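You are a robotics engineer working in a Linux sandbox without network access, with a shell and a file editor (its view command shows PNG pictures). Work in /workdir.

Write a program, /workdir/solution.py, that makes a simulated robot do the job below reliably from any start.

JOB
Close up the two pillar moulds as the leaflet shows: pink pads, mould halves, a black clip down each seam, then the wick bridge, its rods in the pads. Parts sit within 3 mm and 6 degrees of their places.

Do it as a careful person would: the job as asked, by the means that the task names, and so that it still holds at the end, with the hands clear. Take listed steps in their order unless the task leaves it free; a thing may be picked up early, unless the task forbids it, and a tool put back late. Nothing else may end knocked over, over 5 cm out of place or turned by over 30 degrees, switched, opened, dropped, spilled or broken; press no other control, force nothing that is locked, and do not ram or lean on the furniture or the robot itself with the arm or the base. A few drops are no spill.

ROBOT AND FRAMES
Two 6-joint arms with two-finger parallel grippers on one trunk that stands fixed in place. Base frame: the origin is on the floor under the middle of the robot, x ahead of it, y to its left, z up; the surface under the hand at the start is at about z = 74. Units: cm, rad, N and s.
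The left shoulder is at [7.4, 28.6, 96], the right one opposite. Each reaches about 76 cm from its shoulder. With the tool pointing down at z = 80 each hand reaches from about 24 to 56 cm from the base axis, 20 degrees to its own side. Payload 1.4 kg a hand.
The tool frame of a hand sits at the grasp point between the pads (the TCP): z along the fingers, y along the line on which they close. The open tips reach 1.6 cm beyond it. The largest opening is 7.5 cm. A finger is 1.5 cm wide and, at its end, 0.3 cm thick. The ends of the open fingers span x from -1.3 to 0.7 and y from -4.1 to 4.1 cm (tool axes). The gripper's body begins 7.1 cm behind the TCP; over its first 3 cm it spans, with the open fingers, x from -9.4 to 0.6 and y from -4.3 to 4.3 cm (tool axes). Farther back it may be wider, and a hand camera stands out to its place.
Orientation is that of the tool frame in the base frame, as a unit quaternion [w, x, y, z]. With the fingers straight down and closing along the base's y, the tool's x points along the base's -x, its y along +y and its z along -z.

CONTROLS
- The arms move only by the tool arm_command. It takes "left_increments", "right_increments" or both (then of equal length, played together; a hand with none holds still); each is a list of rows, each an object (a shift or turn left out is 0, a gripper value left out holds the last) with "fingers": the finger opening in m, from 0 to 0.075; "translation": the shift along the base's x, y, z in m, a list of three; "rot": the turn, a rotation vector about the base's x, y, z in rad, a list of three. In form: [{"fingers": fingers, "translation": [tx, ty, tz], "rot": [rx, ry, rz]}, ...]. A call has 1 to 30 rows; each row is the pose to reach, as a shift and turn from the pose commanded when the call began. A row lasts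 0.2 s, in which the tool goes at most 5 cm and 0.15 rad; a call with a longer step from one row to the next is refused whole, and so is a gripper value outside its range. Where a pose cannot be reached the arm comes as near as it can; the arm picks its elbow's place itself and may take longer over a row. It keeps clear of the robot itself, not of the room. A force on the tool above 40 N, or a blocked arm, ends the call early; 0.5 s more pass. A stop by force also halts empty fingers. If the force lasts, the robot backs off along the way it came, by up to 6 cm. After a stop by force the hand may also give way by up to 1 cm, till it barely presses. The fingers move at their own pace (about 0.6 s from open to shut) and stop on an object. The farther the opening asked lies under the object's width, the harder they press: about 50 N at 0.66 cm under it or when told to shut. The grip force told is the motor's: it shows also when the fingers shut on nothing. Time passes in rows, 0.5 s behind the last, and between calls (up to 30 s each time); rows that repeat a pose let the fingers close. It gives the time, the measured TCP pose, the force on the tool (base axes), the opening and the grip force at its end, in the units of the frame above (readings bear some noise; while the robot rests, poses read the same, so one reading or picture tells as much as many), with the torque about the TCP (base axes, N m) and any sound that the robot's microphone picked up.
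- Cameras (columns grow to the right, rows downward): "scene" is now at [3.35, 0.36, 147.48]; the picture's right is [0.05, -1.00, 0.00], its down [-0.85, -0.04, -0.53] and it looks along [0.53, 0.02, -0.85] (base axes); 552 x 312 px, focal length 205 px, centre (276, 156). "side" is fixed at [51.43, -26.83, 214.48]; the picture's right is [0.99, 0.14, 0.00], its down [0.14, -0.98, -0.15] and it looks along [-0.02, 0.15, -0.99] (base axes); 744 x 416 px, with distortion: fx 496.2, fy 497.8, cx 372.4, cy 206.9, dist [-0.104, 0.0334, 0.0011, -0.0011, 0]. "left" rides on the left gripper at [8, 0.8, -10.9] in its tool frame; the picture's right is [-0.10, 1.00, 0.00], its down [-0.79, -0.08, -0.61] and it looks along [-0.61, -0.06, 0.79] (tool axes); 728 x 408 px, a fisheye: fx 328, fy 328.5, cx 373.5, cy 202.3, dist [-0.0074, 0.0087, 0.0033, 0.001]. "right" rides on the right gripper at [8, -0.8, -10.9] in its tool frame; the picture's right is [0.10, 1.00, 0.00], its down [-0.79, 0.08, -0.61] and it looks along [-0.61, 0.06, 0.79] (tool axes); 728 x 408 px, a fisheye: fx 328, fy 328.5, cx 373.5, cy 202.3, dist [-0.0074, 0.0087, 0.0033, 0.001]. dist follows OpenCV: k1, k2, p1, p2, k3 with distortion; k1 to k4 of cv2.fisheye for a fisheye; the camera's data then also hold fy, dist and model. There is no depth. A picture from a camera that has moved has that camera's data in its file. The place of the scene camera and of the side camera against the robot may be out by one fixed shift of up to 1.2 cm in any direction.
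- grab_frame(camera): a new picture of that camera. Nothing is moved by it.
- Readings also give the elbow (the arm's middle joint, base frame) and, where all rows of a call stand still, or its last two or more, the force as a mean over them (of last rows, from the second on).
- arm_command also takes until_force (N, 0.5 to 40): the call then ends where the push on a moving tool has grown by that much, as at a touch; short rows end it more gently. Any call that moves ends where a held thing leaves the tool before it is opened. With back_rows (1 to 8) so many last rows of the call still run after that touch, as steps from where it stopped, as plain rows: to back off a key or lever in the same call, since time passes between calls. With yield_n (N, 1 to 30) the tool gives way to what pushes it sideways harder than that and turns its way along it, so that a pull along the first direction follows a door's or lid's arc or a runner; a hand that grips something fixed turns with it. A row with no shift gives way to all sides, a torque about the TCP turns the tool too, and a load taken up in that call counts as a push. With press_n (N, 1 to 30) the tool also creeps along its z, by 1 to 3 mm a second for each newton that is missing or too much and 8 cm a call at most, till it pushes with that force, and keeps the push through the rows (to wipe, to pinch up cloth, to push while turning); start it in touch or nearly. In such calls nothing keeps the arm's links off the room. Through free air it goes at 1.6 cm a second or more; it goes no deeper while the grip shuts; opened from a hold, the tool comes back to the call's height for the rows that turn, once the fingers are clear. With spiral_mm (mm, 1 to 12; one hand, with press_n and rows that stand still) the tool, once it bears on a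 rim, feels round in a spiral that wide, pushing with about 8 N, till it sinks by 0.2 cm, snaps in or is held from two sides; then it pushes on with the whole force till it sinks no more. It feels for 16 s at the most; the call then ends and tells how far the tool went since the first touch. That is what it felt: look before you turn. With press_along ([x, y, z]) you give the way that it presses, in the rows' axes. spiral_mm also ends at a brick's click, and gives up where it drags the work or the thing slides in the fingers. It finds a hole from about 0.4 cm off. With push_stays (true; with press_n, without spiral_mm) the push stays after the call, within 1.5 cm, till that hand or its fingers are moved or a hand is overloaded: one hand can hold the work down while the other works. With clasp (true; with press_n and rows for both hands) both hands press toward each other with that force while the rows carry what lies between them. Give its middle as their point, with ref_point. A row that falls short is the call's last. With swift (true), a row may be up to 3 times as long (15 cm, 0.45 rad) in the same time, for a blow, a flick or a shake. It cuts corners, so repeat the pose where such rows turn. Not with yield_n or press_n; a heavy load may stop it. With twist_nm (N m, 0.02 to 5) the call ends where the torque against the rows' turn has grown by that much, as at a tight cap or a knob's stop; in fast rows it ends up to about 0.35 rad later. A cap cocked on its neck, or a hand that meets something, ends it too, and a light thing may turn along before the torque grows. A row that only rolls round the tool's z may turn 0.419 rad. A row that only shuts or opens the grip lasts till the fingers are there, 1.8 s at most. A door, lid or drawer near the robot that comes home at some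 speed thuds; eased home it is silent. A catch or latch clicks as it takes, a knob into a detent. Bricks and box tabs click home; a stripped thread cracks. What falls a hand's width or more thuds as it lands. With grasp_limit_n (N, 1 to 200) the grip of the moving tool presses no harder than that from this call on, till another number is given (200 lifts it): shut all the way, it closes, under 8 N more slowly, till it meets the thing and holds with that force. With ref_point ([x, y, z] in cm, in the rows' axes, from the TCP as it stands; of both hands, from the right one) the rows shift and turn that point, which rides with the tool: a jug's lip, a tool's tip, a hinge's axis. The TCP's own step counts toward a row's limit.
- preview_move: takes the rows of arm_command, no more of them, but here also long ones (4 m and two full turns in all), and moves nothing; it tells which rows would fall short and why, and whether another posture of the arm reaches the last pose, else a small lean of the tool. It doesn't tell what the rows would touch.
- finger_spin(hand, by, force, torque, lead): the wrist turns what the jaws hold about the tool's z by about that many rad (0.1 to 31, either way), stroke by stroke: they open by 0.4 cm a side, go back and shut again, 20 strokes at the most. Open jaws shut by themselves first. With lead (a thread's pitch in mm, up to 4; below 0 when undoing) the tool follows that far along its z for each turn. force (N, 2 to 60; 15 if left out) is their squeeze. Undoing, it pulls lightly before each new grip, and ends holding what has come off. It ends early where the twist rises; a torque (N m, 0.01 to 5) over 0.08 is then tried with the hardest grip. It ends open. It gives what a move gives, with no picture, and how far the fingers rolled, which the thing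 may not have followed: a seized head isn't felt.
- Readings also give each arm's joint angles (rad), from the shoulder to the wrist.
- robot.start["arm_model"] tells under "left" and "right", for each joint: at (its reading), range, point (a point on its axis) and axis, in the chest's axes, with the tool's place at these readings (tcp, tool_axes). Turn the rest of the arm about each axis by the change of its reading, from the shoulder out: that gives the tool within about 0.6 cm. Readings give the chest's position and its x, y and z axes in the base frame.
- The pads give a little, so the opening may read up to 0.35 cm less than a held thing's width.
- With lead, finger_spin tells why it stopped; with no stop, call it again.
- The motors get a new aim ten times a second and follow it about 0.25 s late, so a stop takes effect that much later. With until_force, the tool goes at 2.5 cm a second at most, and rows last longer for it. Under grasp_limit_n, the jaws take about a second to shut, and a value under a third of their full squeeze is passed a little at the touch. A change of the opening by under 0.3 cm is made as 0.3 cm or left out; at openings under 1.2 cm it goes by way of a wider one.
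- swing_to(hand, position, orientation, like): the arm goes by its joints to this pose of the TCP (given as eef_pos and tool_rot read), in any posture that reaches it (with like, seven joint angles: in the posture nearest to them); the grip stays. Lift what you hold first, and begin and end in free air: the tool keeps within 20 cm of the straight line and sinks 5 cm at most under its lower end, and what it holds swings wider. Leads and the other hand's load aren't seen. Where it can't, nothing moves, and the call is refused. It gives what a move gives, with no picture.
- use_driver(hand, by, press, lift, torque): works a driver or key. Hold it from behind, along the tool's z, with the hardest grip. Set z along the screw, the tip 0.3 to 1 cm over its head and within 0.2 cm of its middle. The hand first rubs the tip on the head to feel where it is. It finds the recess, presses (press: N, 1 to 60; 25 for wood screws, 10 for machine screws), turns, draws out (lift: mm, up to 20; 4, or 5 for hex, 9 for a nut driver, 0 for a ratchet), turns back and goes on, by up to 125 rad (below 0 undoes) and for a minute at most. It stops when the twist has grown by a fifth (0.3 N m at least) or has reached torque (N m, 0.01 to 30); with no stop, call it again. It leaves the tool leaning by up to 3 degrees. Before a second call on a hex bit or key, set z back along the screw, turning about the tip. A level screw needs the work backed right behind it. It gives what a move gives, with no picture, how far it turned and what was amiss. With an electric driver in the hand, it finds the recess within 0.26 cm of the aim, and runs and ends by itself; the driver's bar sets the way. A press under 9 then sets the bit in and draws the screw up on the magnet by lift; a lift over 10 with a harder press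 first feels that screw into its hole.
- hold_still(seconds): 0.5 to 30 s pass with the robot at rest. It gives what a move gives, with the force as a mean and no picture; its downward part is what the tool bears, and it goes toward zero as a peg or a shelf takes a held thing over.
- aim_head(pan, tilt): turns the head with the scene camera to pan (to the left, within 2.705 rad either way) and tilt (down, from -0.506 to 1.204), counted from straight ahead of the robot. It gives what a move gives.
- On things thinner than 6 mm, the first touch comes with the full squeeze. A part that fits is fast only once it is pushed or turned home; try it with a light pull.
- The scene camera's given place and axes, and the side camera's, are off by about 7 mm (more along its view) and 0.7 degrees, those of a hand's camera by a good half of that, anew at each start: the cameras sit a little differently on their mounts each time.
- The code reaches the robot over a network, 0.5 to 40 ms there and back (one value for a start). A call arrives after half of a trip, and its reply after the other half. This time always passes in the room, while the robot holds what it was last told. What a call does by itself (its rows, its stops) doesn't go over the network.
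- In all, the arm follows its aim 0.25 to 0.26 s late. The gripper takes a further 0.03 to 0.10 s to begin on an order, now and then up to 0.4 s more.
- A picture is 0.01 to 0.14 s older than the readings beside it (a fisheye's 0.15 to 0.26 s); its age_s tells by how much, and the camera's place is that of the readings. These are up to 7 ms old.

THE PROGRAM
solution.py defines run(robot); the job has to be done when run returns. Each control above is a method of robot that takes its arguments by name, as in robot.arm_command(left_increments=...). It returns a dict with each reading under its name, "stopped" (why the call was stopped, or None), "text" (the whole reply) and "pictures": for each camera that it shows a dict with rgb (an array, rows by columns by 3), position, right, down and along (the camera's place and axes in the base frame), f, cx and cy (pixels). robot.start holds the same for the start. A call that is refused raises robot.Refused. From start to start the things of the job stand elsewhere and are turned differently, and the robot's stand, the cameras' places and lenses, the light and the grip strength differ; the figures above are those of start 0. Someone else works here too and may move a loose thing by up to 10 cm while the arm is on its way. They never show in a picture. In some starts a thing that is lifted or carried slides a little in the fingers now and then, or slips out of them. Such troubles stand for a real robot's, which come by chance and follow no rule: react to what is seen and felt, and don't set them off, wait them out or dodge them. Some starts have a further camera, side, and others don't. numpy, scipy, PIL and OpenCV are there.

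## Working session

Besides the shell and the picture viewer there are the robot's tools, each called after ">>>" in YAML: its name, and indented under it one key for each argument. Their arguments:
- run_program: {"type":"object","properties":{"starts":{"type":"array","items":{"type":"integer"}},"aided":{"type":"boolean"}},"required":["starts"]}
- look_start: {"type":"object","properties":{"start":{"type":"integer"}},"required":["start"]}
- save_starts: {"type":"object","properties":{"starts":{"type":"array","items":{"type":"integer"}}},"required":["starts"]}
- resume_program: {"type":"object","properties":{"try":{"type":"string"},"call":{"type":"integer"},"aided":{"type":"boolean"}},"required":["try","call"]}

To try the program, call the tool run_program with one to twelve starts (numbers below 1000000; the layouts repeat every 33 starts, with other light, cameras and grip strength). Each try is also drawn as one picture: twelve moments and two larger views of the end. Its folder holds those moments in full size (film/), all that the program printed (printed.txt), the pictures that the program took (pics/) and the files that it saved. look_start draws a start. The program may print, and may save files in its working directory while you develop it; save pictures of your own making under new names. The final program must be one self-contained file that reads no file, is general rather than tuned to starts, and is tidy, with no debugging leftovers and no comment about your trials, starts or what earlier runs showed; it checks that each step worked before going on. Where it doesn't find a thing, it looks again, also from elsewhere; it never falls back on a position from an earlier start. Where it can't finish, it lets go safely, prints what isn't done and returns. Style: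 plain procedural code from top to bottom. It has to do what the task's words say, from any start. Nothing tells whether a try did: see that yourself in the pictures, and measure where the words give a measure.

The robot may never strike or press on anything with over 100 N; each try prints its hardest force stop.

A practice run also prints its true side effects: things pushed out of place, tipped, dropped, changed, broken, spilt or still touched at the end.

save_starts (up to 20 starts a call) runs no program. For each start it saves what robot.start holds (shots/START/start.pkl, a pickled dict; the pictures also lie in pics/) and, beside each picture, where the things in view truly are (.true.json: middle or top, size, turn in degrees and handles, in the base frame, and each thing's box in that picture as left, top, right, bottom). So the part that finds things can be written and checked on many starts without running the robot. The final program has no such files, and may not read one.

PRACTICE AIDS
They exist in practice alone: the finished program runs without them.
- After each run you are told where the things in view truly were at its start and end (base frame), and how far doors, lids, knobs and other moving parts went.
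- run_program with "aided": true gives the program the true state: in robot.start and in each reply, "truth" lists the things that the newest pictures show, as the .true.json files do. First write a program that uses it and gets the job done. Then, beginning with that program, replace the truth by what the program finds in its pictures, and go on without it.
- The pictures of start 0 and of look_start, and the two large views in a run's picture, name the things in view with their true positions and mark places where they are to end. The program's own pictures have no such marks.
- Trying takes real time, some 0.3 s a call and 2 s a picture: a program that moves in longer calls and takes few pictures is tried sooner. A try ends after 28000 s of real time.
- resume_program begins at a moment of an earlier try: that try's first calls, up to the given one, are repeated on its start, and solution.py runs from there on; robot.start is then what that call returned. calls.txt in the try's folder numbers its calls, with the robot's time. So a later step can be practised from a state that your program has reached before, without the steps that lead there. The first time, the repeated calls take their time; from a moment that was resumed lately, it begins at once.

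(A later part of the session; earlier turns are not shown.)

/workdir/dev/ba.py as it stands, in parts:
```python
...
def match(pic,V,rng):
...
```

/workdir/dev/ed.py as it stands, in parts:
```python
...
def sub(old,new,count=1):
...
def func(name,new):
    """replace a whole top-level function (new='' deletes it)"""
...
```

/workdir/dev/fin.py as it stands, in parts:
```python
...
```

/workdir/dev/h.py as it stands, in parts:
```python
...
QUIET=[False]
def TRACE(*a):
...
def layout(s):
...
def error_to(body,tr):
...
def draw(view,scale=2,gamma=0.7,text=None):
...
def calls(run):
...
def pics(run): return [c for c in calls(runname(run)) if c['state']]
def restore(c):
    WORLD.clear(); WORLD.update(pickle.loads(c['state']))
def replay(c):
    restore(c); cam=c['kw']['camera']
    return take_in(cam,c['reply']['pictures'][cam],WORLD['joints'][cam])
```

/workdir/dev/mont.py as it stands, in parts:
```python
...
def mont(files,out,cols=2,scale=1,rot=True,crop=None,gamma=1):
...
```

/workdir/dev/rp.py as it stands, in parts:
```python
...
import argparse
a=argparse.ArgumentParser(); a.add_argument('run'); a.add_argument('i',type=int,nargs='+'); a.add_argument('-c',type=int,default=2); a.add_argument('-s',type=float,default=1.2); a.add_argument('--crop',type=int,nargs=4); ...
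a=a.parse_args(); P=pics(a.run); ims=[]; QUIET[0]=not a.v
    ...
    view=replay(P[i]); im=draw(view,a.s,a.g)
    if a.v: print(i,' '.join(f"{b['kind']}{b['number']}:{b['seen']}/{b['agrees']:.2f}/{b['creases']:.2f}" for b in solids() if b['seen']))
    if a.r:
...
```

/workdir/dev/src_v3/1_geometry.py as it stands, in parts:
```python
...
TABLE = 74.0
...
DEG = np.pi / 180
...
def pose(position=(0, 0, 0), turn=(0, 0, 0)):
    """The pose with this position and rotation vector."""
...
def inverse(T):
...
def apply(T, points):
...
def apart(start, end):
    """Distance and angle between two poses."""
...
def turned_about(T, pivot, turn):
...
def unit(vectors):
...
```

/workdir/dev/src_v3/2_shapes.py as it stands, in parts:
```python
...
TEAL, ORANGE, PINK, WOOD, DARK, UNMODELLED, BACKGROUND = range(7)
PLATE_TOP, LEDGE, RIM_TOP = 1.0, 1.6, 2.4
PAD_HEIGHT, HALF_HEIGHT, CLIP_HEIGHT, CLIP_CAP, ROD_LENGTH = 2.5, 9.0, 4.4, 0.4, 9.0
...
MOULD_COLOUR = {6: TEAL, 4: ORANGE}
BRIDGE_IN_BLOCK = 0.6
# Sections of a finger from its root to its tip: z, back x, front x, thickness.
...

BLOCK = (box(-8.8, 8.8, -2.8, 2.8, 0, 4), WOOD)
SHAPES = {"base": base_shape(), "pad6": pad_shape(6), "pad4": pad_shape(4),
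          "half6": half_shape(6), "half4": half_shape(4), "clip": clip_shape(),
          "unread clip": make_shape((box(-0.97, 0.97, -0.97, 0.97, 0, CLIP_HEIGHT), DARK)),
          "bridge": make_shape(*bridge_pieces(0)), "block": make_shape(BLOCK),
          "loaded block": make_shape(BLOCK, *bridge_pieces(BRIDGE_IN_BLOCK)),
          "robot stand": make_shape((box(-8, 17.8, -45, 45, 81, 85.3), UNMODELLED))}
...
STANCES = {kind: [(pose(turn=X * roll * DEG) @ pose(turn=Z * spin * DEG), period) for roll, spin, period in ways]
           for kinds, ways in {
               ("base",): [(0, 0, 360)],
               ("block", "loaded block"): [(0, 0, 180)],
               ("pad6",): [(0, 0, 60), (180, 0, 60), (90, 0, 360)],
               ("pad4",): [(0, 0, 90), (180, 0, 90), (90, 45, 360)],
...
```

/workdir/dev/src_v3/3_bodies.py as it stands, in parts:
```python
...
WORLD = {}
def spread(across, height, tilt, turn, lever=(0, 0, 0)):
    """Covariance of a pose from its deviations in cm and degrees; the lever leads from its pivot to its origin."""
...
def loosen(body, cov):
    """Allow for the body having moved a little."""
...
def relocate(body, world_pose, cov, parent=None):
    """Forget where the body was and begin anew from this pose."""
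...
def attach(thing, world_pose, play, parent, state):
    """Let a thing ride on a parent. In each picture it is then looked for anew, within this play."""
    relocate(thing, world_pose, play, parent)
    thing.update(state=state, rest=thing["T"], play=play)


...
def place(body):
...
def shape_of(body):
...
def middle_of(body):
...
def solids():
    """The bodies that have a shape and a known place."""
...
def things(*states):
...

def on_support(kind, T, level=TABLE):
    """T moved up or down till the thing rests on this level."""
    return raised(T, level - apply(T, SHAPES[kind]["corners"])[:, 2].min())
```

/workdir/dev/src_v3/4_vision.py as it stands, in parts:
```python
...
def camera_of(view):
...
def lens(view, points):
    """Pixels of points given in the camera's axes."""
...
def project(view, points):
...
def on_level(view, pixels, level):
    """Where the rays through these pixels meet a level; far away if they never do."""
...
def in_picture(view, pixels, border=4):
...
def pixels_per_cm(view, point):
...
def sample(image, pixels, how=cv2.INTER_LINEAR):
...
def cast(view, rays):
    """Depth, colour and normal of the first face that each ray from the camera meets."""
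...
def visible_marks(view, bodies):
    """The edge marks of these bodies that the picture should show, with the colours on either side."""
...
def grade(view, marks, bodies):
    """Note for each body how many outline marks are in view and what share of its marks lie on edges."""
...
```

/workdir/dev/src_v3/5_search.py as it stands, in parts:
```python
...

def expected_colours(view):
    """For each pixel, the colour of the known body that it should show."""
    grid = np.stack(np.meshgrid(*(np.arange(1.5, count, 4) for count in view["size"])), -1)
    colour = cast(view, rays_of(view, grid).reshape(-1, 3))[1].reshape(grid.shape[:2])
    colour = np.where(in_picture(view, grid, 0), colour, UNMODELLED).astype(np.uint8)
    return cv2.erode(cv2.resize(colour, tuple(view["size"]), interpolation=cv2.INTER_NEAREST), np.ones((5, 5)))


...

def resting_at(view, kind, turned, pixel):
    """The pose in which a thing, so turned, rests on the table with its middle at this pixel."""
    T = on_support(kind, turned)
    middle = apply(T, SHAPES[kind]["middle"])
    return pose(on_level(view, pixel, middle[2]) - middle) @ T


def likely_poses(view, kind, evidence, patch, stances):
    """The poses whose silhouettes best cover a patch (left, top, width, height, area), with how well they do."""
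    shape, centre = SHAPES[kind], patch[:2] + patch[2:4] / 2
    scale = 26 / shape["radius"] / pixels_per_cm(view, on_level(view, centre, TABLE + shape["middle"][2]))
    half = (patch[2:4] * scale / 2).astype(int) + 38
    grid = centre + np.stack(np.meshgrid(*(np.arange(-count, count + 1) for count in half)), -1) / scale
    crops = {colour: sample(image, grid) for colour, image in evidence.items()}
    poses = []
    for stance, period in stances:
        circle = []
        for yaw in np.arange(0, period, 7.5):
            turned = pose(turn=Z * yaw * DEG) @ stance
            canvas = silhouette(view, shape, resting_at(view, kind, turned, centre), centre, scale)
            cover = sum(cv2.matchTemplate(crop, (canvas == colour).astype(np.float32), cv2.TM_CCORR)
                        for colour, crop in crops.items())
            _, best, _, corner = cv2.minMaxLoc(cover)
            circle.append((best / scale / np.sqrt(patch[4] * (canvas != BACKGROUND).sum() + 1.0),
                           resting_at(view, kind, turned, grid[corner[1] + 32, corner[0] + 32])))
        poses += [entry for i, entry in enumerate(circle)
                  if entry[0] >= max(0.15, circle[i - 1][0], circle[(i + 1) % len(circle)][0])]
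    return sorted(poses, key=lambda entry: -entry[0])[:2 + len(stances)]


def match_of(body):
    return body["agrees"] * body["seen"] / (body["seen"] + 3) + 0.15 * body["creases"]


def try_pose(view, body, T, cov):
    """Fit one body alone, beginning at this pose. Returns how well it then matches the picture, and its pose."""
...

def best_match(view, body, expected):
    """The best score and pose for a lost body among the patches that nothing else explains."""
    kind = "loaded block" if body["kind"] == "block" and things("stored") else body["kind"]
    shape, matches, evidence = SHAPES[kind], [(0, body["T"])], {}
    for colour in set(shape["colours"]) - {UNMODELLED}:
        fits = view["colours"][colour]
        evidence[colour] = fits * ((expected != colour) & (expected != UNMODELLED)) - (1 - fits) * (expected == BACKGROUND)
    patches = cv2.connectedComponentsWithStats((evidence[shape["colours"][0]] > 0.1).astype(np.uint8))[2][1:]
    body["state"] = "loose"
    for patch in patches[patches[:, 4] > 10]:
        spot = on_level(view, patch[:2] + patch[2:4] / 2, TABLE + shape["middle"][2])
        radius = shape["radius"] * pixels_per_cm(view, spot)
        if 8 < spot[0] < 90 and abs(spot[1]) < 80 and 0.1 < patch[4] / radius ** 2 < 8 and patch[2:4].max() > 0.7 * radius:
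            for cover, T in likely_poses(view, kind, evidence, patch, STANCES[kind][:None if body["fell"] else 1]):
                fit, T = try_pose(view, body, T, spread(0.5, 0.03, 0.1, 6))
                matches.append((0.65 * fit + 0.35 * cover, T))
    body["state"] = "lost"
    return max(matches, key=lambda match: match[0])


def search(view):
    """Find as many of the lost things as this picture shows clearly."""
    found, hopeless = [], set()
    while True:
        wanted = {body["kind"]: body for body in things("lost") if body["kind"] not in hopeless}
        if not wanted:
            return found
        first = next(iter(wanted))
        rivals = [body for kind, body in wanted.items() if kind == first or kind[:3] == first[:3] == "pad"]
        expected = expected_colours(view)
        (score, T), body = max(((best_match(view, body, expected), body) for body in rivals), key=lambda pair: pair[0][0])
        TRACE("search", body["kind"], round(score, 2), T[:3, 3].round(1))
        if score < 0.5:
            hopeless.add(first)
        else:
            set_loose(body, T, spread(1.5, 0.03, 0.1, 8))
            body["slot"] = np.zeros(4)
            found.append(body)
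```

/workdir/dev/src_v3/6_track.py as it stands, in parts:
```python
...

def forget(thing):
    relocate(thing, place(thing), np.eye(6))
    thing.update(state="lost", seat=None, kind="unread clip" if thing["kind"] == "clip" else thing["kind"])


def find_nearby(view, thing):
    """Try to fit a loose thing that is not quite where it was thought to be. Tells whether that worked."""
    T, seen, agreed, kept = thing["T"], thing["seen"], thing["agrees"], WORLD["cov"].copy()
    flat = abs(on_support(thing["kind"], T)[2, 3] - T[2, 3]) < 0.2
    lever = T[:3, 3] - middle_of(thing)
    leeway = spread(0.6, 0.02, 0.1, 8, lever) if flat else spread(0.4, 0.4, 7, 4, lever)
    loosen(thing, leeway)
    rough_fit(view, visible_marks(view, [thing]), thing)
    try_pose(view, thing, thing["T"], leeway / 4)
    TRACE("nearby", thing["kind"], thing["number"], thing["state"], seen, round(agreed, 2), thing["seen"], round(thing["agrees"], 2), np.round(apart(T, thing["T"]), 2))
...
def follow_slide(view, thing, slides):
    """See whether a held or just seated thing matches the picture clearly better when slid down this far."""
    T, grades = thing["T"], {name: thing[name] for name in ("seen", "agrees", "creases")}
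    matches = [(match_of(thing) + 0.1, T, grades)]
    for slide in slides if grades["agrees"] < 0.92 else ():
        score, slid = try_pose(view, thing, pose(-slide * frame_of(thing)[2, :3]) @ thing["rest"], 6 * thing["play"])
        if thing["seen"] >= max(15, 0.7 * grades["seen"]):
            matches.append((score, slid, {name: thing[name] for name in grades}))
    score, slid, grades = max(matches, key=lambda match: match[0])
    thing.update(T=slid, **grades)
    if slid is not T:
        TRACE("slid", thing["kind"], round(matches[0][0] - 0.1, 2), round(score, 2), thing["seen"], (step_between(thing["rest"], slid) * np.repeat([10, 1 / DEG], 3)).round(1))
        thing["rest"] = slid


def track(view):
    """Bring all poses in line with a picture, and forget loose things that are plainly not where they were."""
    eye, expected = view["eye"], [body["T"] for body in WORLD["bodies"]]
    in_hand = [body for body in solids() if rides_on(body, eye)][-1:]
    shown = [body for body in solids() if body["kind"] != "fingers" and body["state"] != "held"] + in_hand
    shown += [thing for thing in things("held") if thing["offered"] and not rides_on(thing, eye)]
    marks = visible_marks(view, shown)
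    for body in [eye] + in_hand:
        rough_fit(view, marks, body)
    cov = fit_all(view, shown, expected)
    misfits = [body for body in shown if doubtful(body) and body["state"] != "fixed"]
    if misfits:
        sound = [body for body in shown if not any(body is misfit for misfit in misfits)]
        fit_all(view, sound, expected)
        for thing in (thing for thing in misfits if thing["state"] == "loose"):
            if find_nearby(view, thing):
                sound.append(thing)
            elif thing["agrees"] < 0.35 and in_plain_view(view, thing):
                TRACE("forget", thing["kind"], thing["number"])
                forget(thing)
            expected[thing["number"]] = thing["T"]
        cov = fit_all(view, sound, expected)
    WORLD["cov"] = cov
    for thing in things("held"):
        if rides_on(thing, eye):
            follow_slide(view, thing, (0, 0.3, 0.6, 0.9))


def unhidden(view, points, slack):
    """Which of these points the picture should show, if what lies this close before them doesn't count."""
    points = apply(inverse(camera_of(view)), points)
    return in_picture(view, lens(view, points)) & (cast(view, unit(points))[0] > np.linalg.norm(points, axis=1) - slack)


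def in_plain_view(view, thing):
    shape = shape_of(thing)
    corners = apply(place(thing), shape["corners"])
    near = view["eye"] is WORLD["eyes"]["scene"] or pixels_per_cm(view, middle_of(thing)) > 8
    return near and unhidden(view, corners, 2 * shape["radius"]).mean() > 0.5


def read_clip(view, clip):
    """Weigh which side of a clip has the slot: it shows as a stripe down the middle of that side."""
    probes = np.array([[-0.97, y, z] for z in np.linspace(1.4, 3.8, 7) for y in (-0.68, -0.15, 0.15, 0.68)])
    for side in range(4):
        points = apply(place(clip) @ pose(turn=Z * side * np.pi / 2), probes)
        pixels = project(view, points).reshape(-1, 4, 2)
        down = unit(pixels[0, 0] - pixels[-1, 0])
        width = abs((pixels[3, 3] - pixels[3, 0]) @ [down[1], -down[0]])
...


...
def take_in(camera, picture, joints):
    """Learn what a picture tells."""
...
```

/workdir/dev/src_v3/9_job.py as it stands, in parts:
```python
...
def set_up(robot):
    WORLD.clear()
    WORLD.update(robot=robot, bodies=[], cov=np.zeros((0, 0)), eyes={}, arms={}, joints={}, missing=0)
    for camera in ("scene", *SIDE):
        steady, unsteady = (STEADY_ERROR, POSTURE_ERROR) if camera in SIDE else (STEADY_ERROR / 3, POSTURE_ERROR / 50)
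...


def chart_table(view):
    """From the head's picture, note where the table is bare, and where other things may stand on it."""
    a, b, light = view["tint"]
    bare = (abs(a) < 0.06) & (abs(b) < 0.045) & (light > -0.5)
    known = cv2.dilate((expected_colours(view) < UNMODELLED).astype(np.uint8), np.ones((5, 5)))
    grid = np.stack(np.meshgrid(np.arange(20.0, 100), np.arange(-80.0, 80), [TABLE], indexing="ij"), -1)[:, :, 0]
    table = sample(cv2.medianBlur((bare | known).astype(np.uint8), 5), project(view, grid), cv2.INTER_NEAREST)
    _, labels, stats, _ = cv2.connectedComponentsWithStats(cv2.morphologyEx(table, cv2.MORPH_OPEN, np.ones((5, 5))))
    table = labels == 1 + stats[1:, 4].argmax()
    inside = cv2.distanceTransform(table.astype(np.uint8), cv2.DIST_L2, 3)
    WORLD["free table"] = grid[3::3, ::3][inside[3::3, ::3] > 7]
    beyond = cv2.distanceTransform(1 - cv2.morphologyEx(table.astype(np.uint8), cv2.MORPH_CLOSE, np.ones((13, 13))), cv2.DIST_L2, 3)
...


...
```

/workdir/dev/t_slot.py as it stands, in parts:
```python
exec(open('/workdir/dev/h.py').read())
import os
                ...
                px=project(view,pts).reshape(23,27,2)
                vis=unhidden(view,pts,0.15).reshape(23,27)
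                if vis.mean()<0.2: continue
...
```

View /workdir/v/a.png

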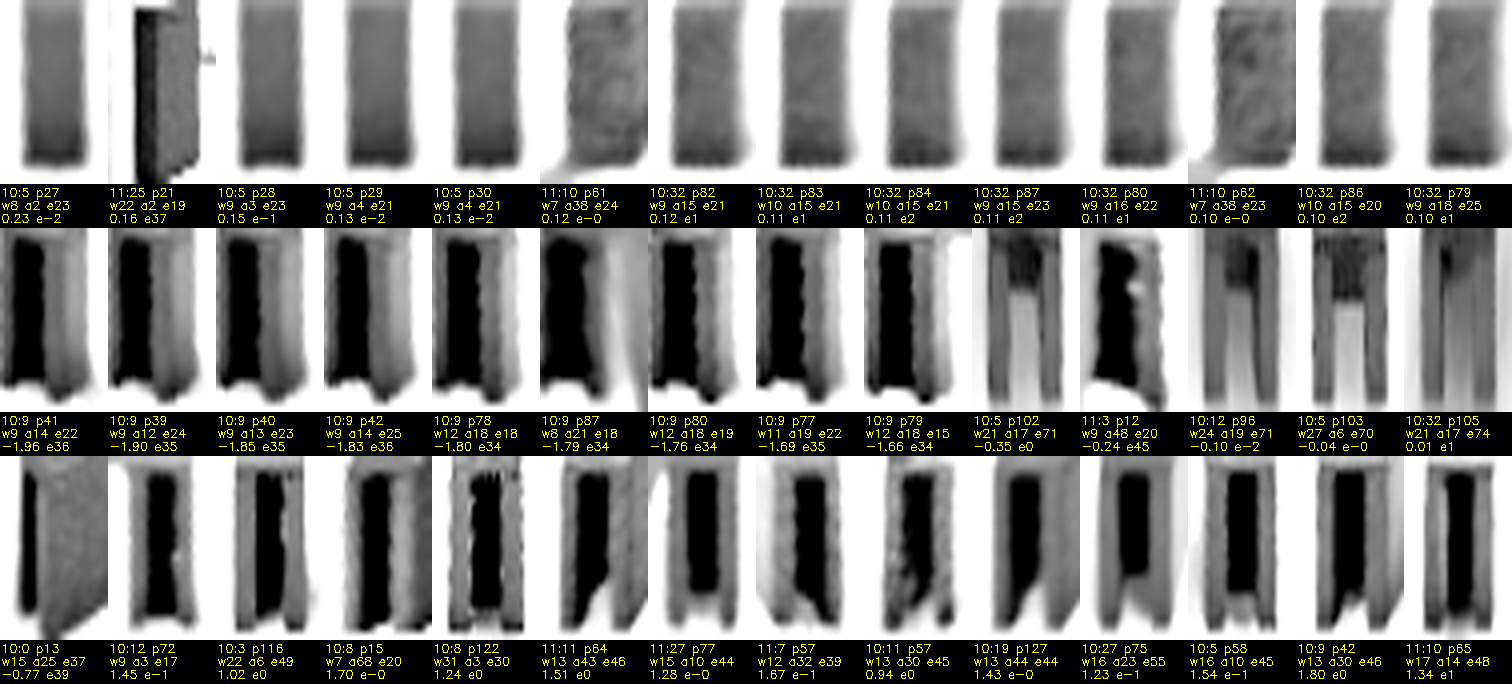

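```bash
cd /workdir; export OMP_NUM_THREADS=1; for s in 3 7 27 2 9 6; do echo "-- $s"; grep "nearby\|forget\|SETBACK\|slid\|resync" runs/011_start$s/trace.txt | sed 's/  */ /g' | cut -c1-110 | awk '{k=$4 $5 $6 $7; if(k!=p)print; p=k}' | head -14; done; python dev/fin.py 011 | grep -v "^$" | cut -c1-200 | head -14; cat dev/ed.py
```

```text
-- 3
[48 p18 t77] nearby unread clip 19 loose 28 0.4 27 0.83 [0.23 0.4 ]
[70 p27 t111] nearby half4 16 loose 13 0.36 10 0.55 [1.31 0.09]
[87 p33 t142] nearby base 9 loose 125 0.5 126 0.51 [0.05 0. ]
[98 p38 t158] nearby unread clip 17 loose 56 0.5 56 0.92 [0.19 0.71]
[137 p53 t214] nearby unread clip 19 loose 14 0.19 35 0.39 [1.9 0.4]
[351 p142 t528] nearby base 9 loose 25 0.41 24 0.45 [0.05 0. ]
-- 7
[46 p16 t79] nearby unread clip 19 loose 56 0.48 56 0.71 [0.26 0.17]
[200 p80 t305] forget unread clip 19
-- 27
[62 p26 t97] slid pad4 0.68 0.85 62 [-1.5 -1.6 1.1 2.6 -1.5 2.1]
[139 p58 t214] nearby clip 17 loose 21 0.14 24 0.07 [0.17 0. ]
-- 2
[8 p2 t19] nearby base 9 loose 78 0.45 79 0.74 [0.19 0.02]
[44 p17 t76] nearby unread clip 19 loose 16 0.12 5 0.23 [3.2 0.18]
[101 p40 t171] slid half4 0.78 0.91 42 [ 3.2 -1.1 0.2 0.9 2.1 0.3]
[103 p41 t174] nearby unread clip 19 loose 18 0.0 9 0.0 [2.06 0.1 ]
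[232 p94 t374] slid clip 0.54 0.78 22 [-3.4 -0.3 -0.1 -0.5 4.5 0.5]
[245 p100 t392] nearby unread clip 19 loose 19 0.0 24 0.08 [1.45 0.02]
[299 p124 t476] forget unread clip 19
[299 p124 t476] SETBACK something has been moved
[310 p129 t494] nearby base 9 loose 45 0.5 34 0.99 [0.27 0.01]
-- 9
[40 p16 t65] nearby base 9 loose 47 0.45 52 0.4 [0.64 0.02]
[228 p93 t356] nearby clip 19 loose 47 0.27 63 0.95 [0.67 0.01]
-- 6
[13 p4 t24] nearby unread clip 18 loose 14 0.0 15 0.09 [2.36 0.12]
[19 p7 t34] forget unread clip 18
[99 p38 t160] nearby unread clip 18 loose 40 0.47 35 0.56 [0.11 0.1 ]
[108 p42 t173] nearby half4 16 loose 14 0.0 14 0.0 [0. 0.]
1 166.7 186.6 166.8 142.9 156.8 125.1 214.1 176.8 306.5 96.3 385.3/2 [-376.2  -82.   -14.5] [74.6, 84.9]
10 0.7 0.8 25.3 0.5 0.6 0.1 5.0/2 40.3/2 96.2/2 136.1/2 338.6/2 [-338.3   -6.7  -14.5] [74.6, 84.9]
11 0.8 11.4/24 64.5/68 35.6/98 45.0/68 53.5/98 113.3/90 111.7/90 130.1/107 157.1/90 508.1/3 [ 452.4 -179.7  145.5] [90.0, 101.4]
12 292.5/90 302.0 266.3 279.3 252.8 251.3 206.6 199.3 250.5 213.9 370.0/2 [299.1 217.4 -14.5] [74.6, 84.9]
2 0.7 0.7 1.0 0.4 1.1 0.5 0.7 0.7 0.6 1.5 0.5 [-0.   0.   0.5] [76.1, 86.4]
25 0.6 0.6 0.4 1.2 0.6 1.2 0.3 40.1 95.9 134.7 377.9/2 [-373.7  -53.8  -14.5] [74.6, 84.9]
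27 1.1 1.5 0.3 0.5 0.3 1.1 0.9/1 0.8/1 0.2/1 0.2/1 2.1/1 [1.4 0.2 1.5] [76.1, 86.4]
3 0.8 1.2 1.3 0.6 1.2 0.7 0.3 1.0 2.2 2.2 1.1 [-1.  -0.   0.5] [76.1, 86.4]
4 0.6 529.1/5 287.5 305.4 290.5/90 286.2 203.6 237.8 135.0 317.2 372.2/2 [206.  309.7 -14.5] [74.6, 84.9]
6 0.7 0.8 0.6 0.3 0.3 0.5 1.0 0.1 0.2 0.2 1.5 [ 0.9 -1.1  0.5] [76.1, 86.4]
7 1.1 1.2 1.1 0.8 0.9 0.5 1.2 1.1 1.1 1.1 0.5 [0.  0.  0.5] [76.1, 86.4]
9 1.0 0.8 1.0 0.9 1.1 0.9 1.9 1.3 1.1 2.1 2.1 [ 2.  -0.2  0.5] [76.1, 86.4]
import glob
def sub(old,new,count=1):
    hits=[f for f in sorted(glob.glob('/workdir/dev/src/*.py')) if old in open(f).read()]
    n=sum(open(f).read().count(old) for f in hits)
    assert n==count or (count==0 and n),(n,old)
    for f in hits:
        s=open(f).read(); open(f,'w').write(s.replace(old,new))
def func(name,new):
    """replace a whole top-level function (new='' deletes it)"""
    import re
    for f in sorted(glob.glob('/workdir/dev/src/*.py')):
        s=open(f).read(); m=re.search(r'^def %s\(.*?(?=^\S|\Z)'%name,s,re.M|re.S)
        if m:
            new=new.strip('\n'); open(f,'w').write((s[:m.start()]+(new+'\n\n\n' if new else '')+s[m.end():]).rstrip('\n')+'\n'); return
    raise KeyError(name)
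```

```bash
cd /workdir; export OMP_NUM_THREADS=1; cat > dev/rq.py <<'E'
# rq.py RUN:start:pic ... [-z] [-s] [-c]  replay pictures from several runs
exec(open('/workdir/dev/h.py').read())
import argparse
a=argparse.ArgumentParser(); a.add_argument('i',nargs='+'); a.add_argument('-c',type=int,default=2); a.add_argument('-s',type=float,default=1.0); a.add_argument('-v',action='store_true'); a.add_argument('-z',action='store_true')
a=a.parse_args(); ims=[]; QUIET[0]=not a.v; cache={}
for spec in a.i:
    r,i=spec.rsplit(':',1)
    if r not in cache: cache={r:pics(r)}
    view=replay(cache[r][int(i)]); im=draw(view,a.s,0.7)
    if a.v: print(spec,' '.join(f"{b['kind']}{b['number']}:{b['seen']}/{b['agrees']:.2f}" for b in solids() if b['seen']))
    if a.z: c=[int(v*a.s) for v in [215,130,495,408]]; im=im[c[1]:c[3],c[0]:c[2]]
    im=im.copy(); cv2.putText(im,spec,(4,16),0,0.55,(0,255,255),1,cv2.LINE_AA); ims.append(im)
mont(ims,'/workdir/v/a.png',a.c,1,False)
E
python dev/rq.py 011:3:33 011:9:16 011:27:26 011:2:40 011:2:94 011:9:93 -v | cut -c1-200
```

```text
nearby base 9 loose 125 0.5 126 0.51 [0.05 0.  ]
stripe 19 2 15 -0.01
stripe 20 2 8 0.02
011:3:33 fingers4:74/0.75 fingers7:77/0.61 base9:125/0.50 block10:29/1.00 pad412:8/0.92 half615:131/0.94 unread clip17:4/0.80 unread clip19:56/0.97 unread clip20:35/0.99
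nearby base 9 loose 47 0.45 52 0.4 [0.64 0.02]
011:9:16 fingers4:96/0.82 base9:47/0.45 block10:98/0.98 pad412:71/0.90 half613:61/0.99 half615:8/1.00 half416:49/0.99 clip17:59/0.90
slid pad4 0.68 0.85 62 [-1.5 -1.6  1.1  2.6 -1.5  2.1]
011:27:26 fingers4:96/0.87 base9:254/0.84 pad611:9/1.00 pad412:62/0.78 unread clip18:9/0.99
nearby unread clip 19 loose 25 0.0 19 0.1 [1.68 0.06]
slid half4 0.78 0.91 42 [ 3.2 -1.1  0.2  0.9  2.1  0.3]
stripe 20 2 12 -0.05
011:2:40 fingers4:96/0.62 fingers7:71/0.70 base9:364/0.90 block10:188/0.99 pad611:15/0.99 pad412:33/0.94 half613:111/0.91 half414:42/0.87 half615:150/0.96 half416:83/0.99 unread clip19:25/0.00 unread 
011:2:94 fingers4:89/0.60 fingers7:56/0.71 base9:175/0.94 block10:173/0.99 pad611:34/0.50 half613:29/0.99 half414:24/0.97 half615:21/0.98 half416:12/0.99 clip17:44/0.99 clip18:48/0.99 unread clip19:4/
nearby clip 19 loose 47 0.27 63 0.95 [0.67 0.01]
stripe 18 3 16 0.01
011:9:93 fingers4:79/0.77 fingers7:98/0.74 base9:224/0.77 half613:9/1.00 half414:68/0.92 half615:6/1.00 half416:39/0.98 clip17:61/0.98 unread clip18:32/0.94 clip19:63/0.95 clip20:13/0.99
```

View /workdir/v/a.png

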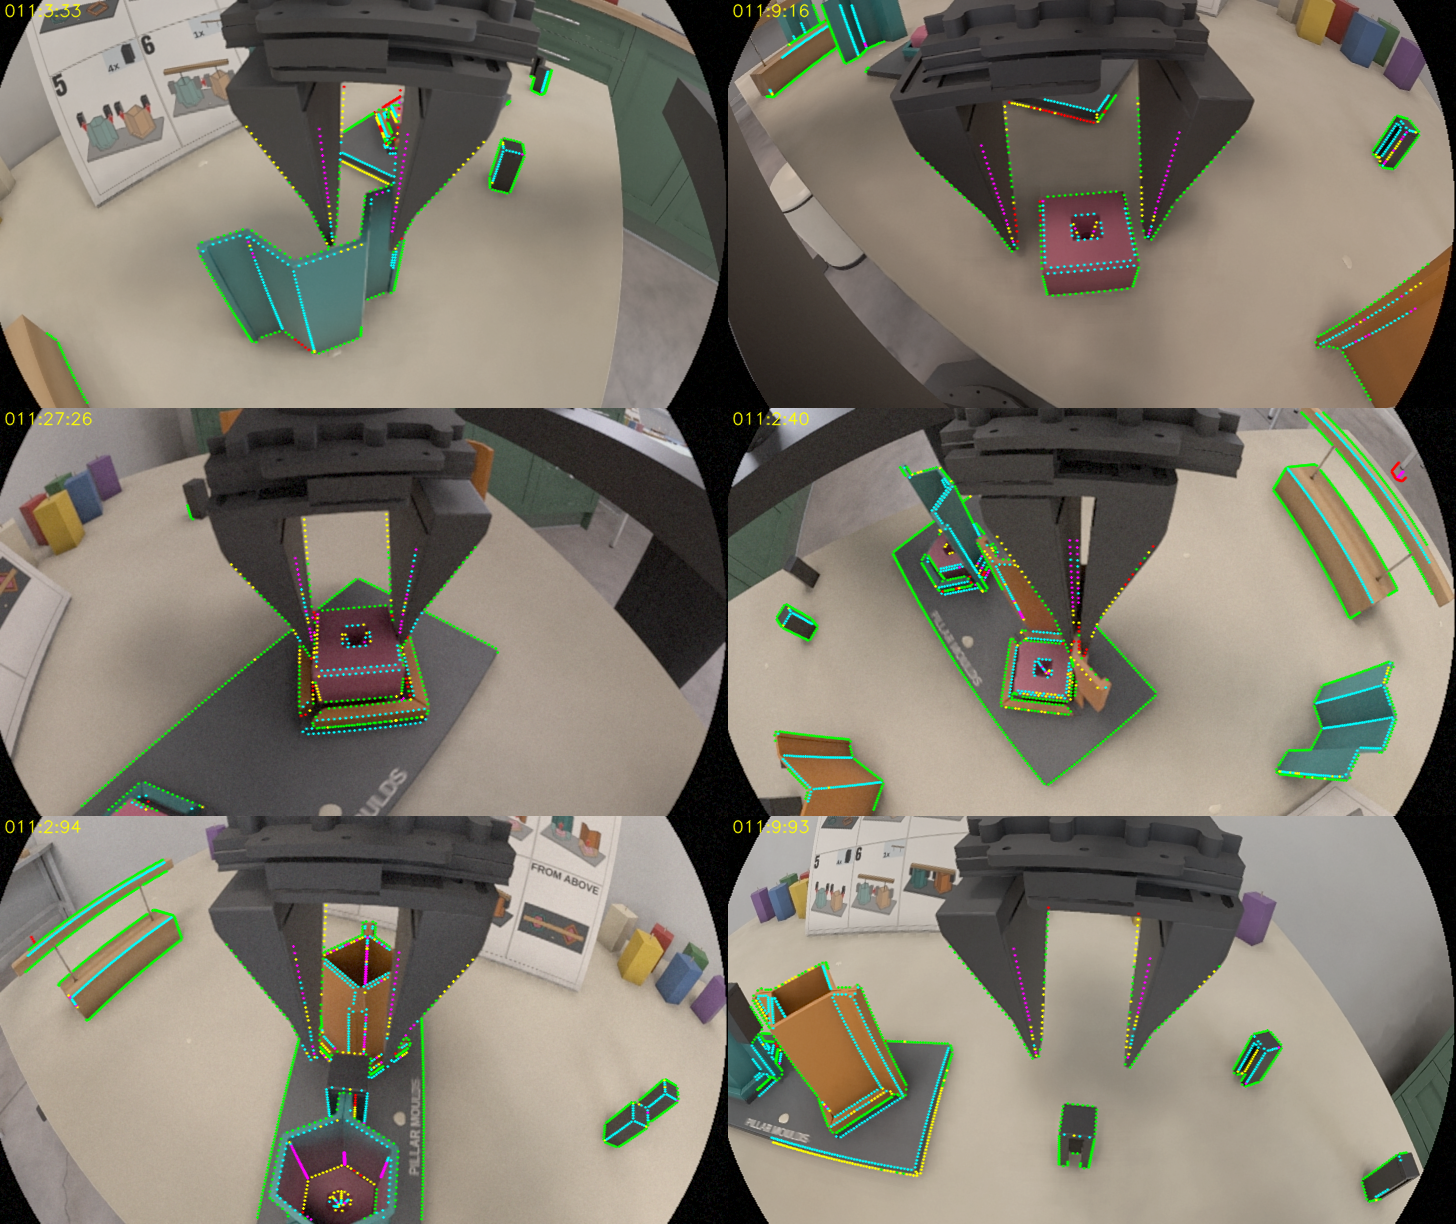

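```bash
cd /workdir; export OMP_NUM_THREADS=1; cat > /tmp/e1.py <<'E'
import sys; sys.path.insert(0,'/workdir/dev')
from ed import *
# ---------- search
sub('''def expected_colours(view):''','''GROUND = np.stack(np.meshgrid(np.arange(20.0, 100), np.arange(-80.0, 80), [TABLE], indexing="ij"), -1)[:, :, 0]


def table_region(view, covered=False):
    """Which points of GROUND the head's picture shows as table, the covered pixels counting as such."""
    a, b, light = view["tint"]
    bare = (abs(a) < 0.06) & (abs(b) < 0.045) & (light > -0.5) | covered
    pixels = project(view, GROUND)
    table = sample(cv2.medianBlur(bare.astype(np.uint8), 5), pixels, cv2.INTER_NEAREST) * in_picture(view, pixels, 0)
    _, labels, stats, _ = cv2.connectedComponentsWithStats(cv2.morphologyEx(table, cv2.MORPH_OPEN, np.ones((5, 5))))
    return labels == 1 + np.argmax(np.r_[stats[1:, 4], 0])


def outline_table(view):
    WORLD["table"] = cv2.convexHull(np.float32(np.r_[WORLD["table"], GROUND[table_region(view)][:, :2]]))[:, 0]


def on_table(point):
    return point[0] > 13 and cv2.pointPolygonTest(WORLD["table"], point[:2].tolist(), True) > (-8 if point[0] < 25 else -3)


def level_under(point):
    """The height of what a thing at this point would rest on: the base's plate, the block or the table."""
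    for body in things("loose"):
        level = {"base": PLATE_TOP, "block": BLOCK_TOP}.get(body["kind"])
        if level and (abs(apply(inverse(place(body)), point)) < shape_of(body)["half size"])[:2].all():
            return TABLE + level
    return TABLE


def expected_colours(view):''')
sub("BRIDGE_IN_BLOCK = 0.6","BLOCK_TOP, BRIDGE_IN_BLOCK = 4.0, 0.6")
sub("-2.8, 2.8, 0, 4)","-2.8, 2.8, 0, BLOCK_TOP)")
func('resting_at','''
def resting_at(view, kind, turned, pixel, level):
    """The pose in which a thing, so turned, rests on this level with its middle at this pixel."""
    T = on_support(kind, turned, level)
    middle = apply(T, SHAPES[kind]["middle"])
    return pose(on_level(view, pixel, middle[2]) - middle) @ T
''')
sub("def likely_poses(view, kind, evidence, patch, stances):","def likely_poses(view, kind, evidence, patch, stances, level):")
sub("on_level(view, centre, TABLE + shape","on_level(view, centre, level + shape")
sub("resting_at(view, kind, turned, centre), centre","resting_at(view, kind, turned, centre, level), centre")
sub("corner[0] + 32])))","corner[0] + 32], level)))")
func('unhidden','')
func('in_plain_view','')
sub('''def match_of(body):''','''def unhidden(view, points, slack):
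    """Which of these points the picture should show, if what lies this close before them doesn't count."""
    points = apply(inverse(camera_of(view)), points)
    return in_picture(view, lens(view, points)) & (cast(view, unit(points))[0] > np.linalg.norm(points, axis=1) - slack)


def share_in_view(view, thing):
    return unhidden(view, apply(place(thing), shape_of(thing)["corners"]), 2 * shape_of(thing)["radius"]).mean()


def match_of(body):''')
func('best_match','''
def credit(view, body, score):
    """A match's score, less if it is half hidden, off the table or where a like thing proved not to be."""
    middle = middle_of(body)
    refuted = sum(kind == body["kind"] and np.linalg.norm(spot - middle) < 2.5 for kind, spot in WORLD["refuted"])
    return score * min(1, share_in_view(view, body) + 0.4) * on_table(middle) - 0.08 * min(refuted, 3), body["T"]


def best_match(view, body, expected):
    """The best score and pose for a lost body: where it last was, or on a patch that nothing else explains."""
    kind = "loaded block" if body["kind"] == "block" and things("stored") else body["kind"]
    shape, last, evidence, starts = SHAPES[kind], body["T"], {}, [(0.5, body["T"])]
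    for colour in set(shape["colours"]) - {UNMODELLED}:
        fits = view["colours"][colour]
        evidence[colour] = fits * ((expected != colour) & (expected != UNMODELLED)) - (1 - fits) * (expected == BACKGROUND)
    patches = cv2.connectedComponentsWithStats((evidence[shape["colours"][0]] > 0.1).astype(np.uint8))[2][1:]
    for patch in patches[patches[:, 4] > 10]:
        spot = on_level(view, patch[:2] + patch[2:4] / 2, TABLE + min(shape["middle"][2], 3))
        radius, level = shape["radius"] * pixels_per_cm(view, spot), level_under(spot)
        sized = 0.1 < patch[4] / radius ** 2 < 8 and patch[2:4].max() > 0.7 * radius
        if sized and on_table(spot) and (body["fell"] or level == TABLE):
            starts += likely_poses(view, kind, evidence, patch, STANCES[kind][:None if body["fell"] else 1], level)
    body["state"], matches = "loose", []
    for cover, T in starts:
        fit, _ = try_pose(view, body, T, spread(0.5, 0.03, 0.1, 6))
        matches.append(credit(view, body, 0.65 * fit + 0.35 * cover))
    body.update(state="lost", T=last)
    return max(matches, key=lambda match: match[0])
''')
sub('''body["slot"] = np.zeros(4)''','''body["slot"] = np.zeros(6)''')
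# ---------- tracking
func('forget','''
def forget(thing):
    """Count a thing as lost. If a part is lost at the same spot again, it may be lying down."""
    middle = middle_of(thing)
    relocate(thing, place(thing), np.eye(6))
    thing.update(state="lost", seat=None, kind="unread clip" if thing["kind"] == "clip" else thing["kind"])
    thing["fell"] |= any(kind == thing["kind"] and np.linalg.norm(spot - middle) < 4 for kind, spot in WORLD["refuted"])
    WORLD["refuted"].append((thing["kind"], middle))


def plainly_gone(view, thing):
    near = view["eye"] is WORLD["eyes"]["scene"] or pixels_per_cm(view, middle_of(thing)) > 8
    return thing["agrees"] < 0.35 and near and share_in_view(view, thing) > 0.5
''')
sub('''elif thing["agrees"] < 0.35 and in_plain_view(view, thing):''','''elif plainly_gone(view, thing):''')
sub('''thing["rest"], 6 * thing["play"])''','''thing["first rest"], 6 * thing["play"])''')
sub('''thing.update(state=state, rest=thing["T"], play=play)''','''thing.update({"state": state, "rest": thing["T"], "first rest": thing["T"], "play": play})''')
func('read_clip','''
def probe_light(view, points):
    """The brightness at those rows of points that the picture shows; nothing if they look too close together."""
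    pixels = project(view, points)
    across, along = pixels[0, -1] - pixels[0, 0], pixels[-1, 0] - pixels[0, 0]
    rows = unhidden(view, points.reshape(-1, 3), 0.15).reshape(len(points), -1).all(1)
    if rows.sum() < 4 or abs(np.linalg.det([across, along])) < 6 * np.linalg.norm([across, along], axis=1).max():
        return None
    return np.log(sample(view["linear"], pixels[rows]).sum(2) + 0.003) / 2


def read_clip(view, clip):
    """Weigh which side of a clip has the slot, a black stripe down its middle, and which of its ends is closed."""
    side = np.array([[[-0.97, y, z] for y in (-0.68, -0.15, 0.15, 0.68)] for z in np.linspace(1.5, 3.7, 7)])
    end = np.array([[[x, y, CLIP_HEIGHT] for y in np.linspace(-0.6, 0.6, 5)] for x in np.linspace(-0.6, 0.6, 5)])
    quarters, T, votes = [pose(turn=Z * turn * np.pi / 2) for turn in range(4)], place(clip), np.zeros(6)
    steep = abs(unit(camera_of(view)[:3, 3] - middle_of(clip)) @ T[:3, 2]) > 0.87
    for number, quarter in enumerate(quarters):
        light = probe_light(view, apply(T @ quarter, side))
        if light is not None:
            stripe = np.median(light[:, [0, 3]].min(1) - light[:, 1:3].min(1))
            votes[number] = 2 * (stripe > 0.5) - (np.median(np.ptp(light[:, 1:3], axis=1)) + abs(stripe) < 0.25 and not steep)
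    for number, flip in ((4, np.eye(4)), (5, upended("clip"))) if clip["fell"] else ():
        light = probe_light(view, apply(T @ flip, end))
        if light is not None:
            votes[number] = 1 * (np.ptp(light) > 0.7) - (np.ptp(light) < 0.4)
    TRACE("stripe", clip["number"], votes, clip["slot"])
    slot = clip["slot"] = np.clip(clip["slot"] + votes, -1, 3)
    second, first = np.argsort(slot[:4])[-2:]
    if slot[first] > slot[second] and (slot[4] != slot[5] or not clip["fell"]):
        turn = quarters[first] @ (upended("clip") if slot[4] > slot[5] else np.eye(4))
        clip.update(kind="clip", T=clip["T"] @ turn, slot=np.array([slot[first], -1, -1, -1, -1, 0]))
    else:
        clip["kind"] = "unread clip"


def square_up(view, clip):
    """A clip looks much the same in other turns about its length; keep the one that matches best."""
    T, seen = clip["T"], clip["seen"]
    matches = [(match_of(clip) + 0.05, T)]
    matches += [try_pose(view, clip, T @ pose(turn=Z * turn * DEG), spread(0.2, 0.02, 0.1, 8)) for turn in (-30, 30, 45)]
    clip["T"] = max(matches, key=lambda match: match[0])[1]
    grade(view, visible_marks(view, [clip]), [clip])
    if apart(T, clip["T"])[1] > 15 * DEG:
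        TRACE("squared", clip["number"], seen, [round(match[0], 2) for match in matches])
        loosen(clip, spread(0.1, 0, 0, 4))
        clip.update(kind="unread clip", slot=np.zeros(6))
''')
sub('''    T, seen = clip["T"], clip["seen"]
    matches = [(match_of(clip) + 0.05, T)]''','''    T = clip["T"]
    matches = [(match_of(clip) + 0.05, T)]''')
sub('''clip["number"], seen, [round''','''clip["number"], [round''')
sub('''    track(view)
    if search(view):
        track(view)
    for thing in things("loose"):
        if thing["kind"] == "unread clip" and thing["seen"] > 25 and thing["agrees"] > 0.65:
            read_clip(view, thing)
''','''    track(view)
    if camera == "scene":
        outline_table(view)
    if search(view):
        track(view)
    for clip in things("loose"):
        if clip["kind"].endswith("clip") and clip["seen"] > 25:
            if clip["agrees"] < 0.88 and abs(clip["T"][2, 2]) > 0.9:
                square_up(view, clip)
            if clip["agrees"] > 0.7:
                read_clip(view, clip)
''')
sub('''def on_support(kind, T, level=TABLE):''','''def upended(kind):
    """The turn that swaps the two ends of a clip or a mould half and leaves its open side as it is."""
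    return turned_about(np.eye(4), SHAPES[kind]["middle"], (X if kind == "clip" else Y) * np.pi)


def on_support(kind, T, level=TABLE):''')
func('chart_table','''
def chart_table(view):
    """From the head's picture, note where the table is bare, and where other things may stand on it."""
    known = cv2.dilate((expected_colours(view) < UNMODELLED).astype(np.uint8), np.ones((5, 5)))
    table = table_region(view, known > 0).astype(np.uint8)
    inside = cv2.distanceTransform(table, cv2.DIST_L2, 3)
    WORLD["free table"] = GROUND[3::3, ::3][inside[3::3, ::3] > 7]
    beyond = cv2.distanceTransform(1 - cv2.morphologyEx(table, cv2.MORPH_CLOSE, np.ones((13, 13))), cv2.DIST_L2, 3)
    behind = (beyond > 1) & (beyond < 14) & (np.cumsum(table, 0) > 15)
    WORLD["clutter"] = (GROUND + Z * (1 + 1.9 * beyond[..., None]))[:, ::2][behind[:, ::2]]
''')
sub('''joints={}, missing=0)''','''joints={},
                 missing=0, refuted=[], table=np.array([[40.0, 0.0]]))''')
E
python /tmp/e1.py; cat > dev/t_survey.py <<'E'
exec(open('/workdir/dev/h.py').read())
import os
QUIET[0]=True; ims=[]; seen=set()
def first_calls(d,n):
    f=open(d+'/calls.pkl','rb'); return [pickle.load(f) for _ in range(n)]
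def upgrade():
    WORLD.setdefault('refuted',[]); WORLD.setdefault('table',np.array([[40.,0]]))
for d in sorted(glob.glob('/workdir/runs/01*_start*')):
    s=int(d.split('start')[1])
    if s in seen: continue
    seen.add(s); c=[c for c in first_calls(d,6) if c['state']][0]
    restore(c); upgrade(); t=time.time(); view=take_in('scene',c['reply']['pictures']['scene'],WORLD['joints']['scene']); t=time.time()-t
    tr=layout(s); errs=[(b['kind'],np.linalg.norm(error_to(b,tr)[0])) for b in things('loose')]
    print(s,round(t,1),'lost',[b['kind'] for b in things('lost')],'wrong',[(k,round(e,1)) for k,e in errs if e>2.5])
    im=draw(view,0.7); px=project(view,np.c_[WORLD['table'],np.full(len(WORLD['table']),TABLE)]); cv2.polylines(im,[(px*.7).astype(np.int32)],True,(255,0,0)); ims.append(im)
mont(ims,'/workdir/v/a.png',4,1,False)
E
python dev/t_survey.py
```

```text
Traceback (most recent call last):
  File "/workdir/dev/t_survey.py", line 12, in <module>
    restore(c); upgrade(); t=time.time(); view=take_in('scene',c['reply']['pictures']['scene'],WORLD['joints']['scene']); t=time.time()-t
                                               ~~~~~~~^^^^^^^^^^^^^^^^^^^^^^^^^^^^^^^^^^^^^^^^^^^^^^^^^^^^^^^^^^^^^^^^^^
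  File "/workdir/dev/src/6_track.py", line 171, in take_in
    if search(view):
       ~~~~~~^^^^^^
  File "/workdir/dev/src/5_search.py", line 145, in search
    (score, T), body = max(((best_match(view, body, expected), body) for body in rivals), key=lambda pair: pair[0][0])
                       ~~~^^^^^^^^^^^^^^^^^^^^^^^^^^^^^^^^^^^^^^^^^^^^^^^^^^^^^^^^^^^^^^^^^^^^^^^^^^^^^^^^^^^^^^^^^^^^
  File "/workdir/dev/src/5_search.py", line 145, in <genexpr>
    (score, T), body = max(((best_match(view, body, expected), body) for body in rivals), key=lambda pair: pair[0][0])
                             ~~~~~~~~~~^^^^^^^^^^^^^^^^^^^^^^
  File "/workdir/dev/src/5_search.py", line 125, in best_match
    if sized and on_table(spot) and (body["fell"] or level == TABLE):
                                     ~~~~^^^^^^^^
KeyError: 'fell'
```

View /workdir/v/a.png

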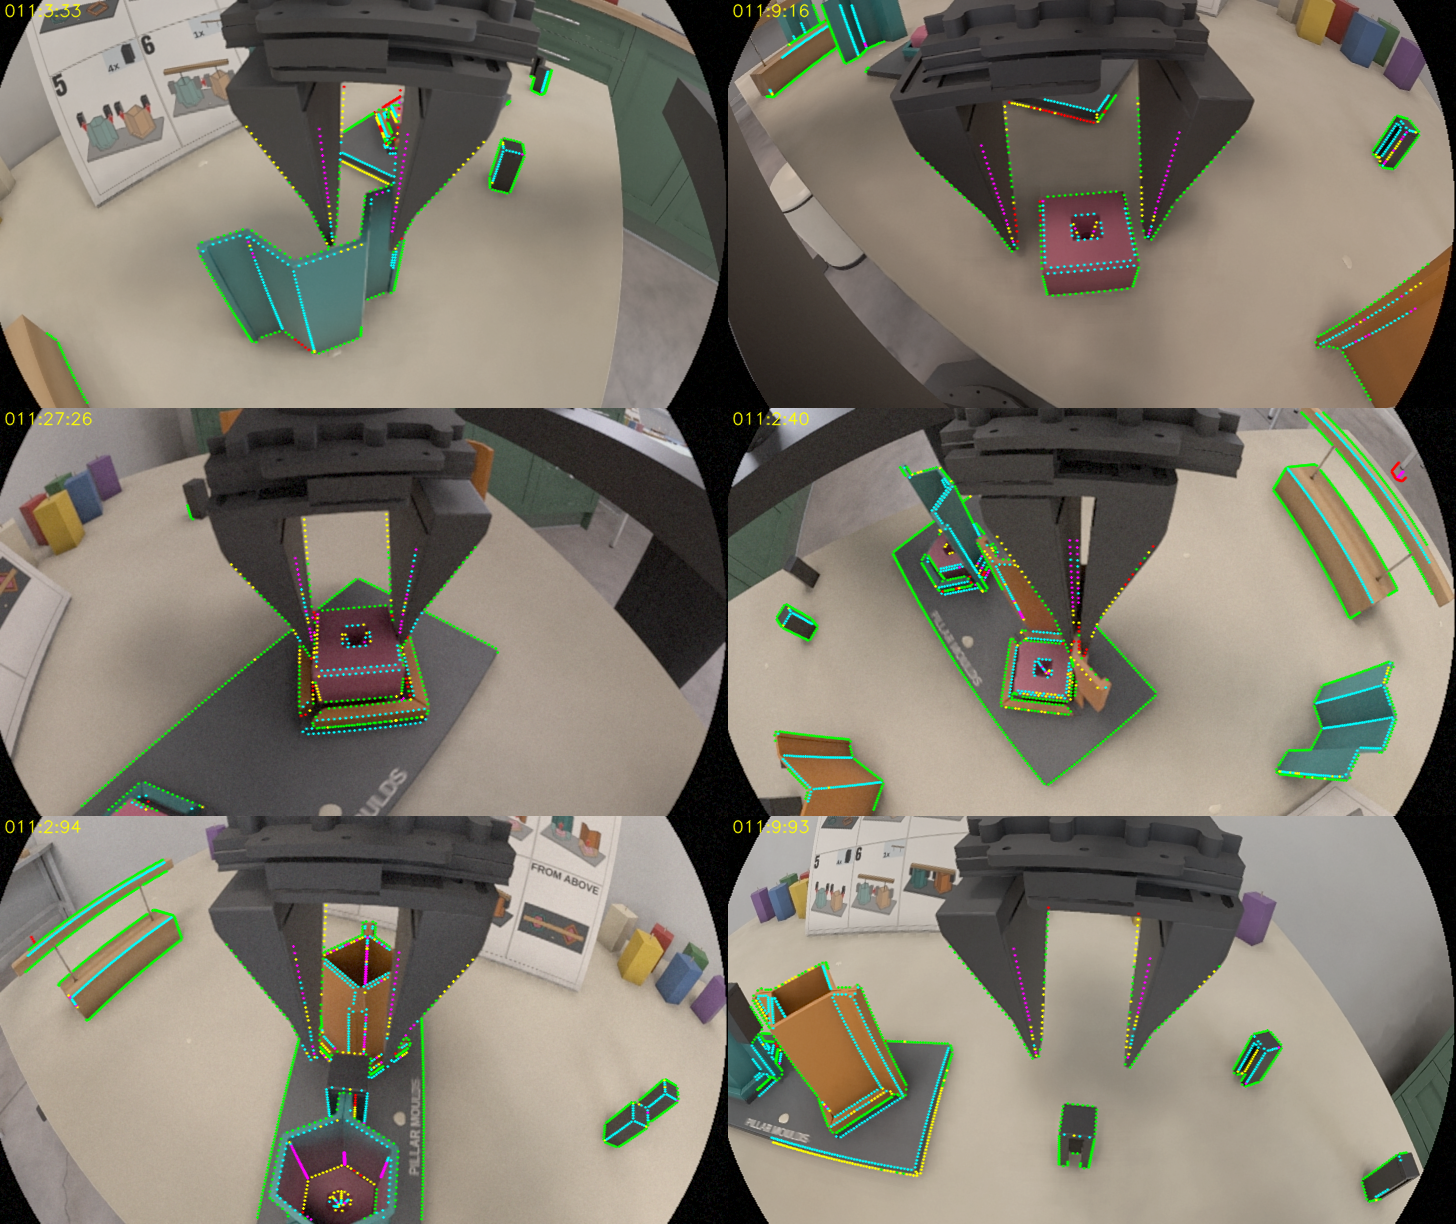

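```bash
cd /workdir; export OMP_NUM_THREADS=1; python - <<'E'
s=open('/workdir/dev/h.py').read()
s=s.replace("WORLD.clear(); WORLD.update(pickle.loads(c['state']))","""WORLD.clear(); WORLD.update(pickle.loads(c['state']))
    WORLD.setdefault('refuted',[]); WORLD.setdefault('table',np.float32([[40.,0]]) if 'clutter' not in WORLD else np.float32([[10,-70],[90,-70],[90,70],[10,70]]))
    for b in WORLD['bodies']:
        for k,v in {'fell':False,'offered':False,'begun':False,'grip anew':False,'seat':None,'bad grips':[],'strikes':0}.items(): b.setdefault(k,v)
        if 'rest' in b: b.setdefault('first rest',b['rest'])
        if 'slot' in b and len(b['slot'])==4: b['slot']=np.zeros(6) if b['kind']!='clip' else np.array([0,-1,-1,-1,-1,0.])""")
open('/workdir/dev/h.py','w').write(s)
E
python dev/t_survey.py
```

```text
0 2.5 lost [] wrong []
11 1.6 lost ['half6', 'unread clip'] wrong []
12 1.3 lost ['unread clip'] wrong []
19 1.9 lost [] wrong []
2 1.4 lost ['unread clip'] wrong []
27 1.0 lost ['unread clip', 'unread clip', 'unread clip', 'unread clip'] wrong []
3 1.9 lost [] wrong []
31 1.8 lost [] wrong []
32 2.3 lost ['unread clip'] wrong []
5 1.7 lost [] wrong []
8 1.4 lost ['unread clip', 'unread clip'] wrong []
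9 1.6 lost [] wrong []
1 1.9 lost ['block'] wrong []
10 1.5 lost [] wrong []
25 1.3 lost ['unread clip', 'unread clip', 'unread clip', 'unread clip'] wrong []
4 1.9 lost ['unread clip', 'unread clip', 'unread clip', 'unread clip'] wrong []
6 2.4 lost ['unread clip'] wrong []
7 2.0 lost [] wrong []
```

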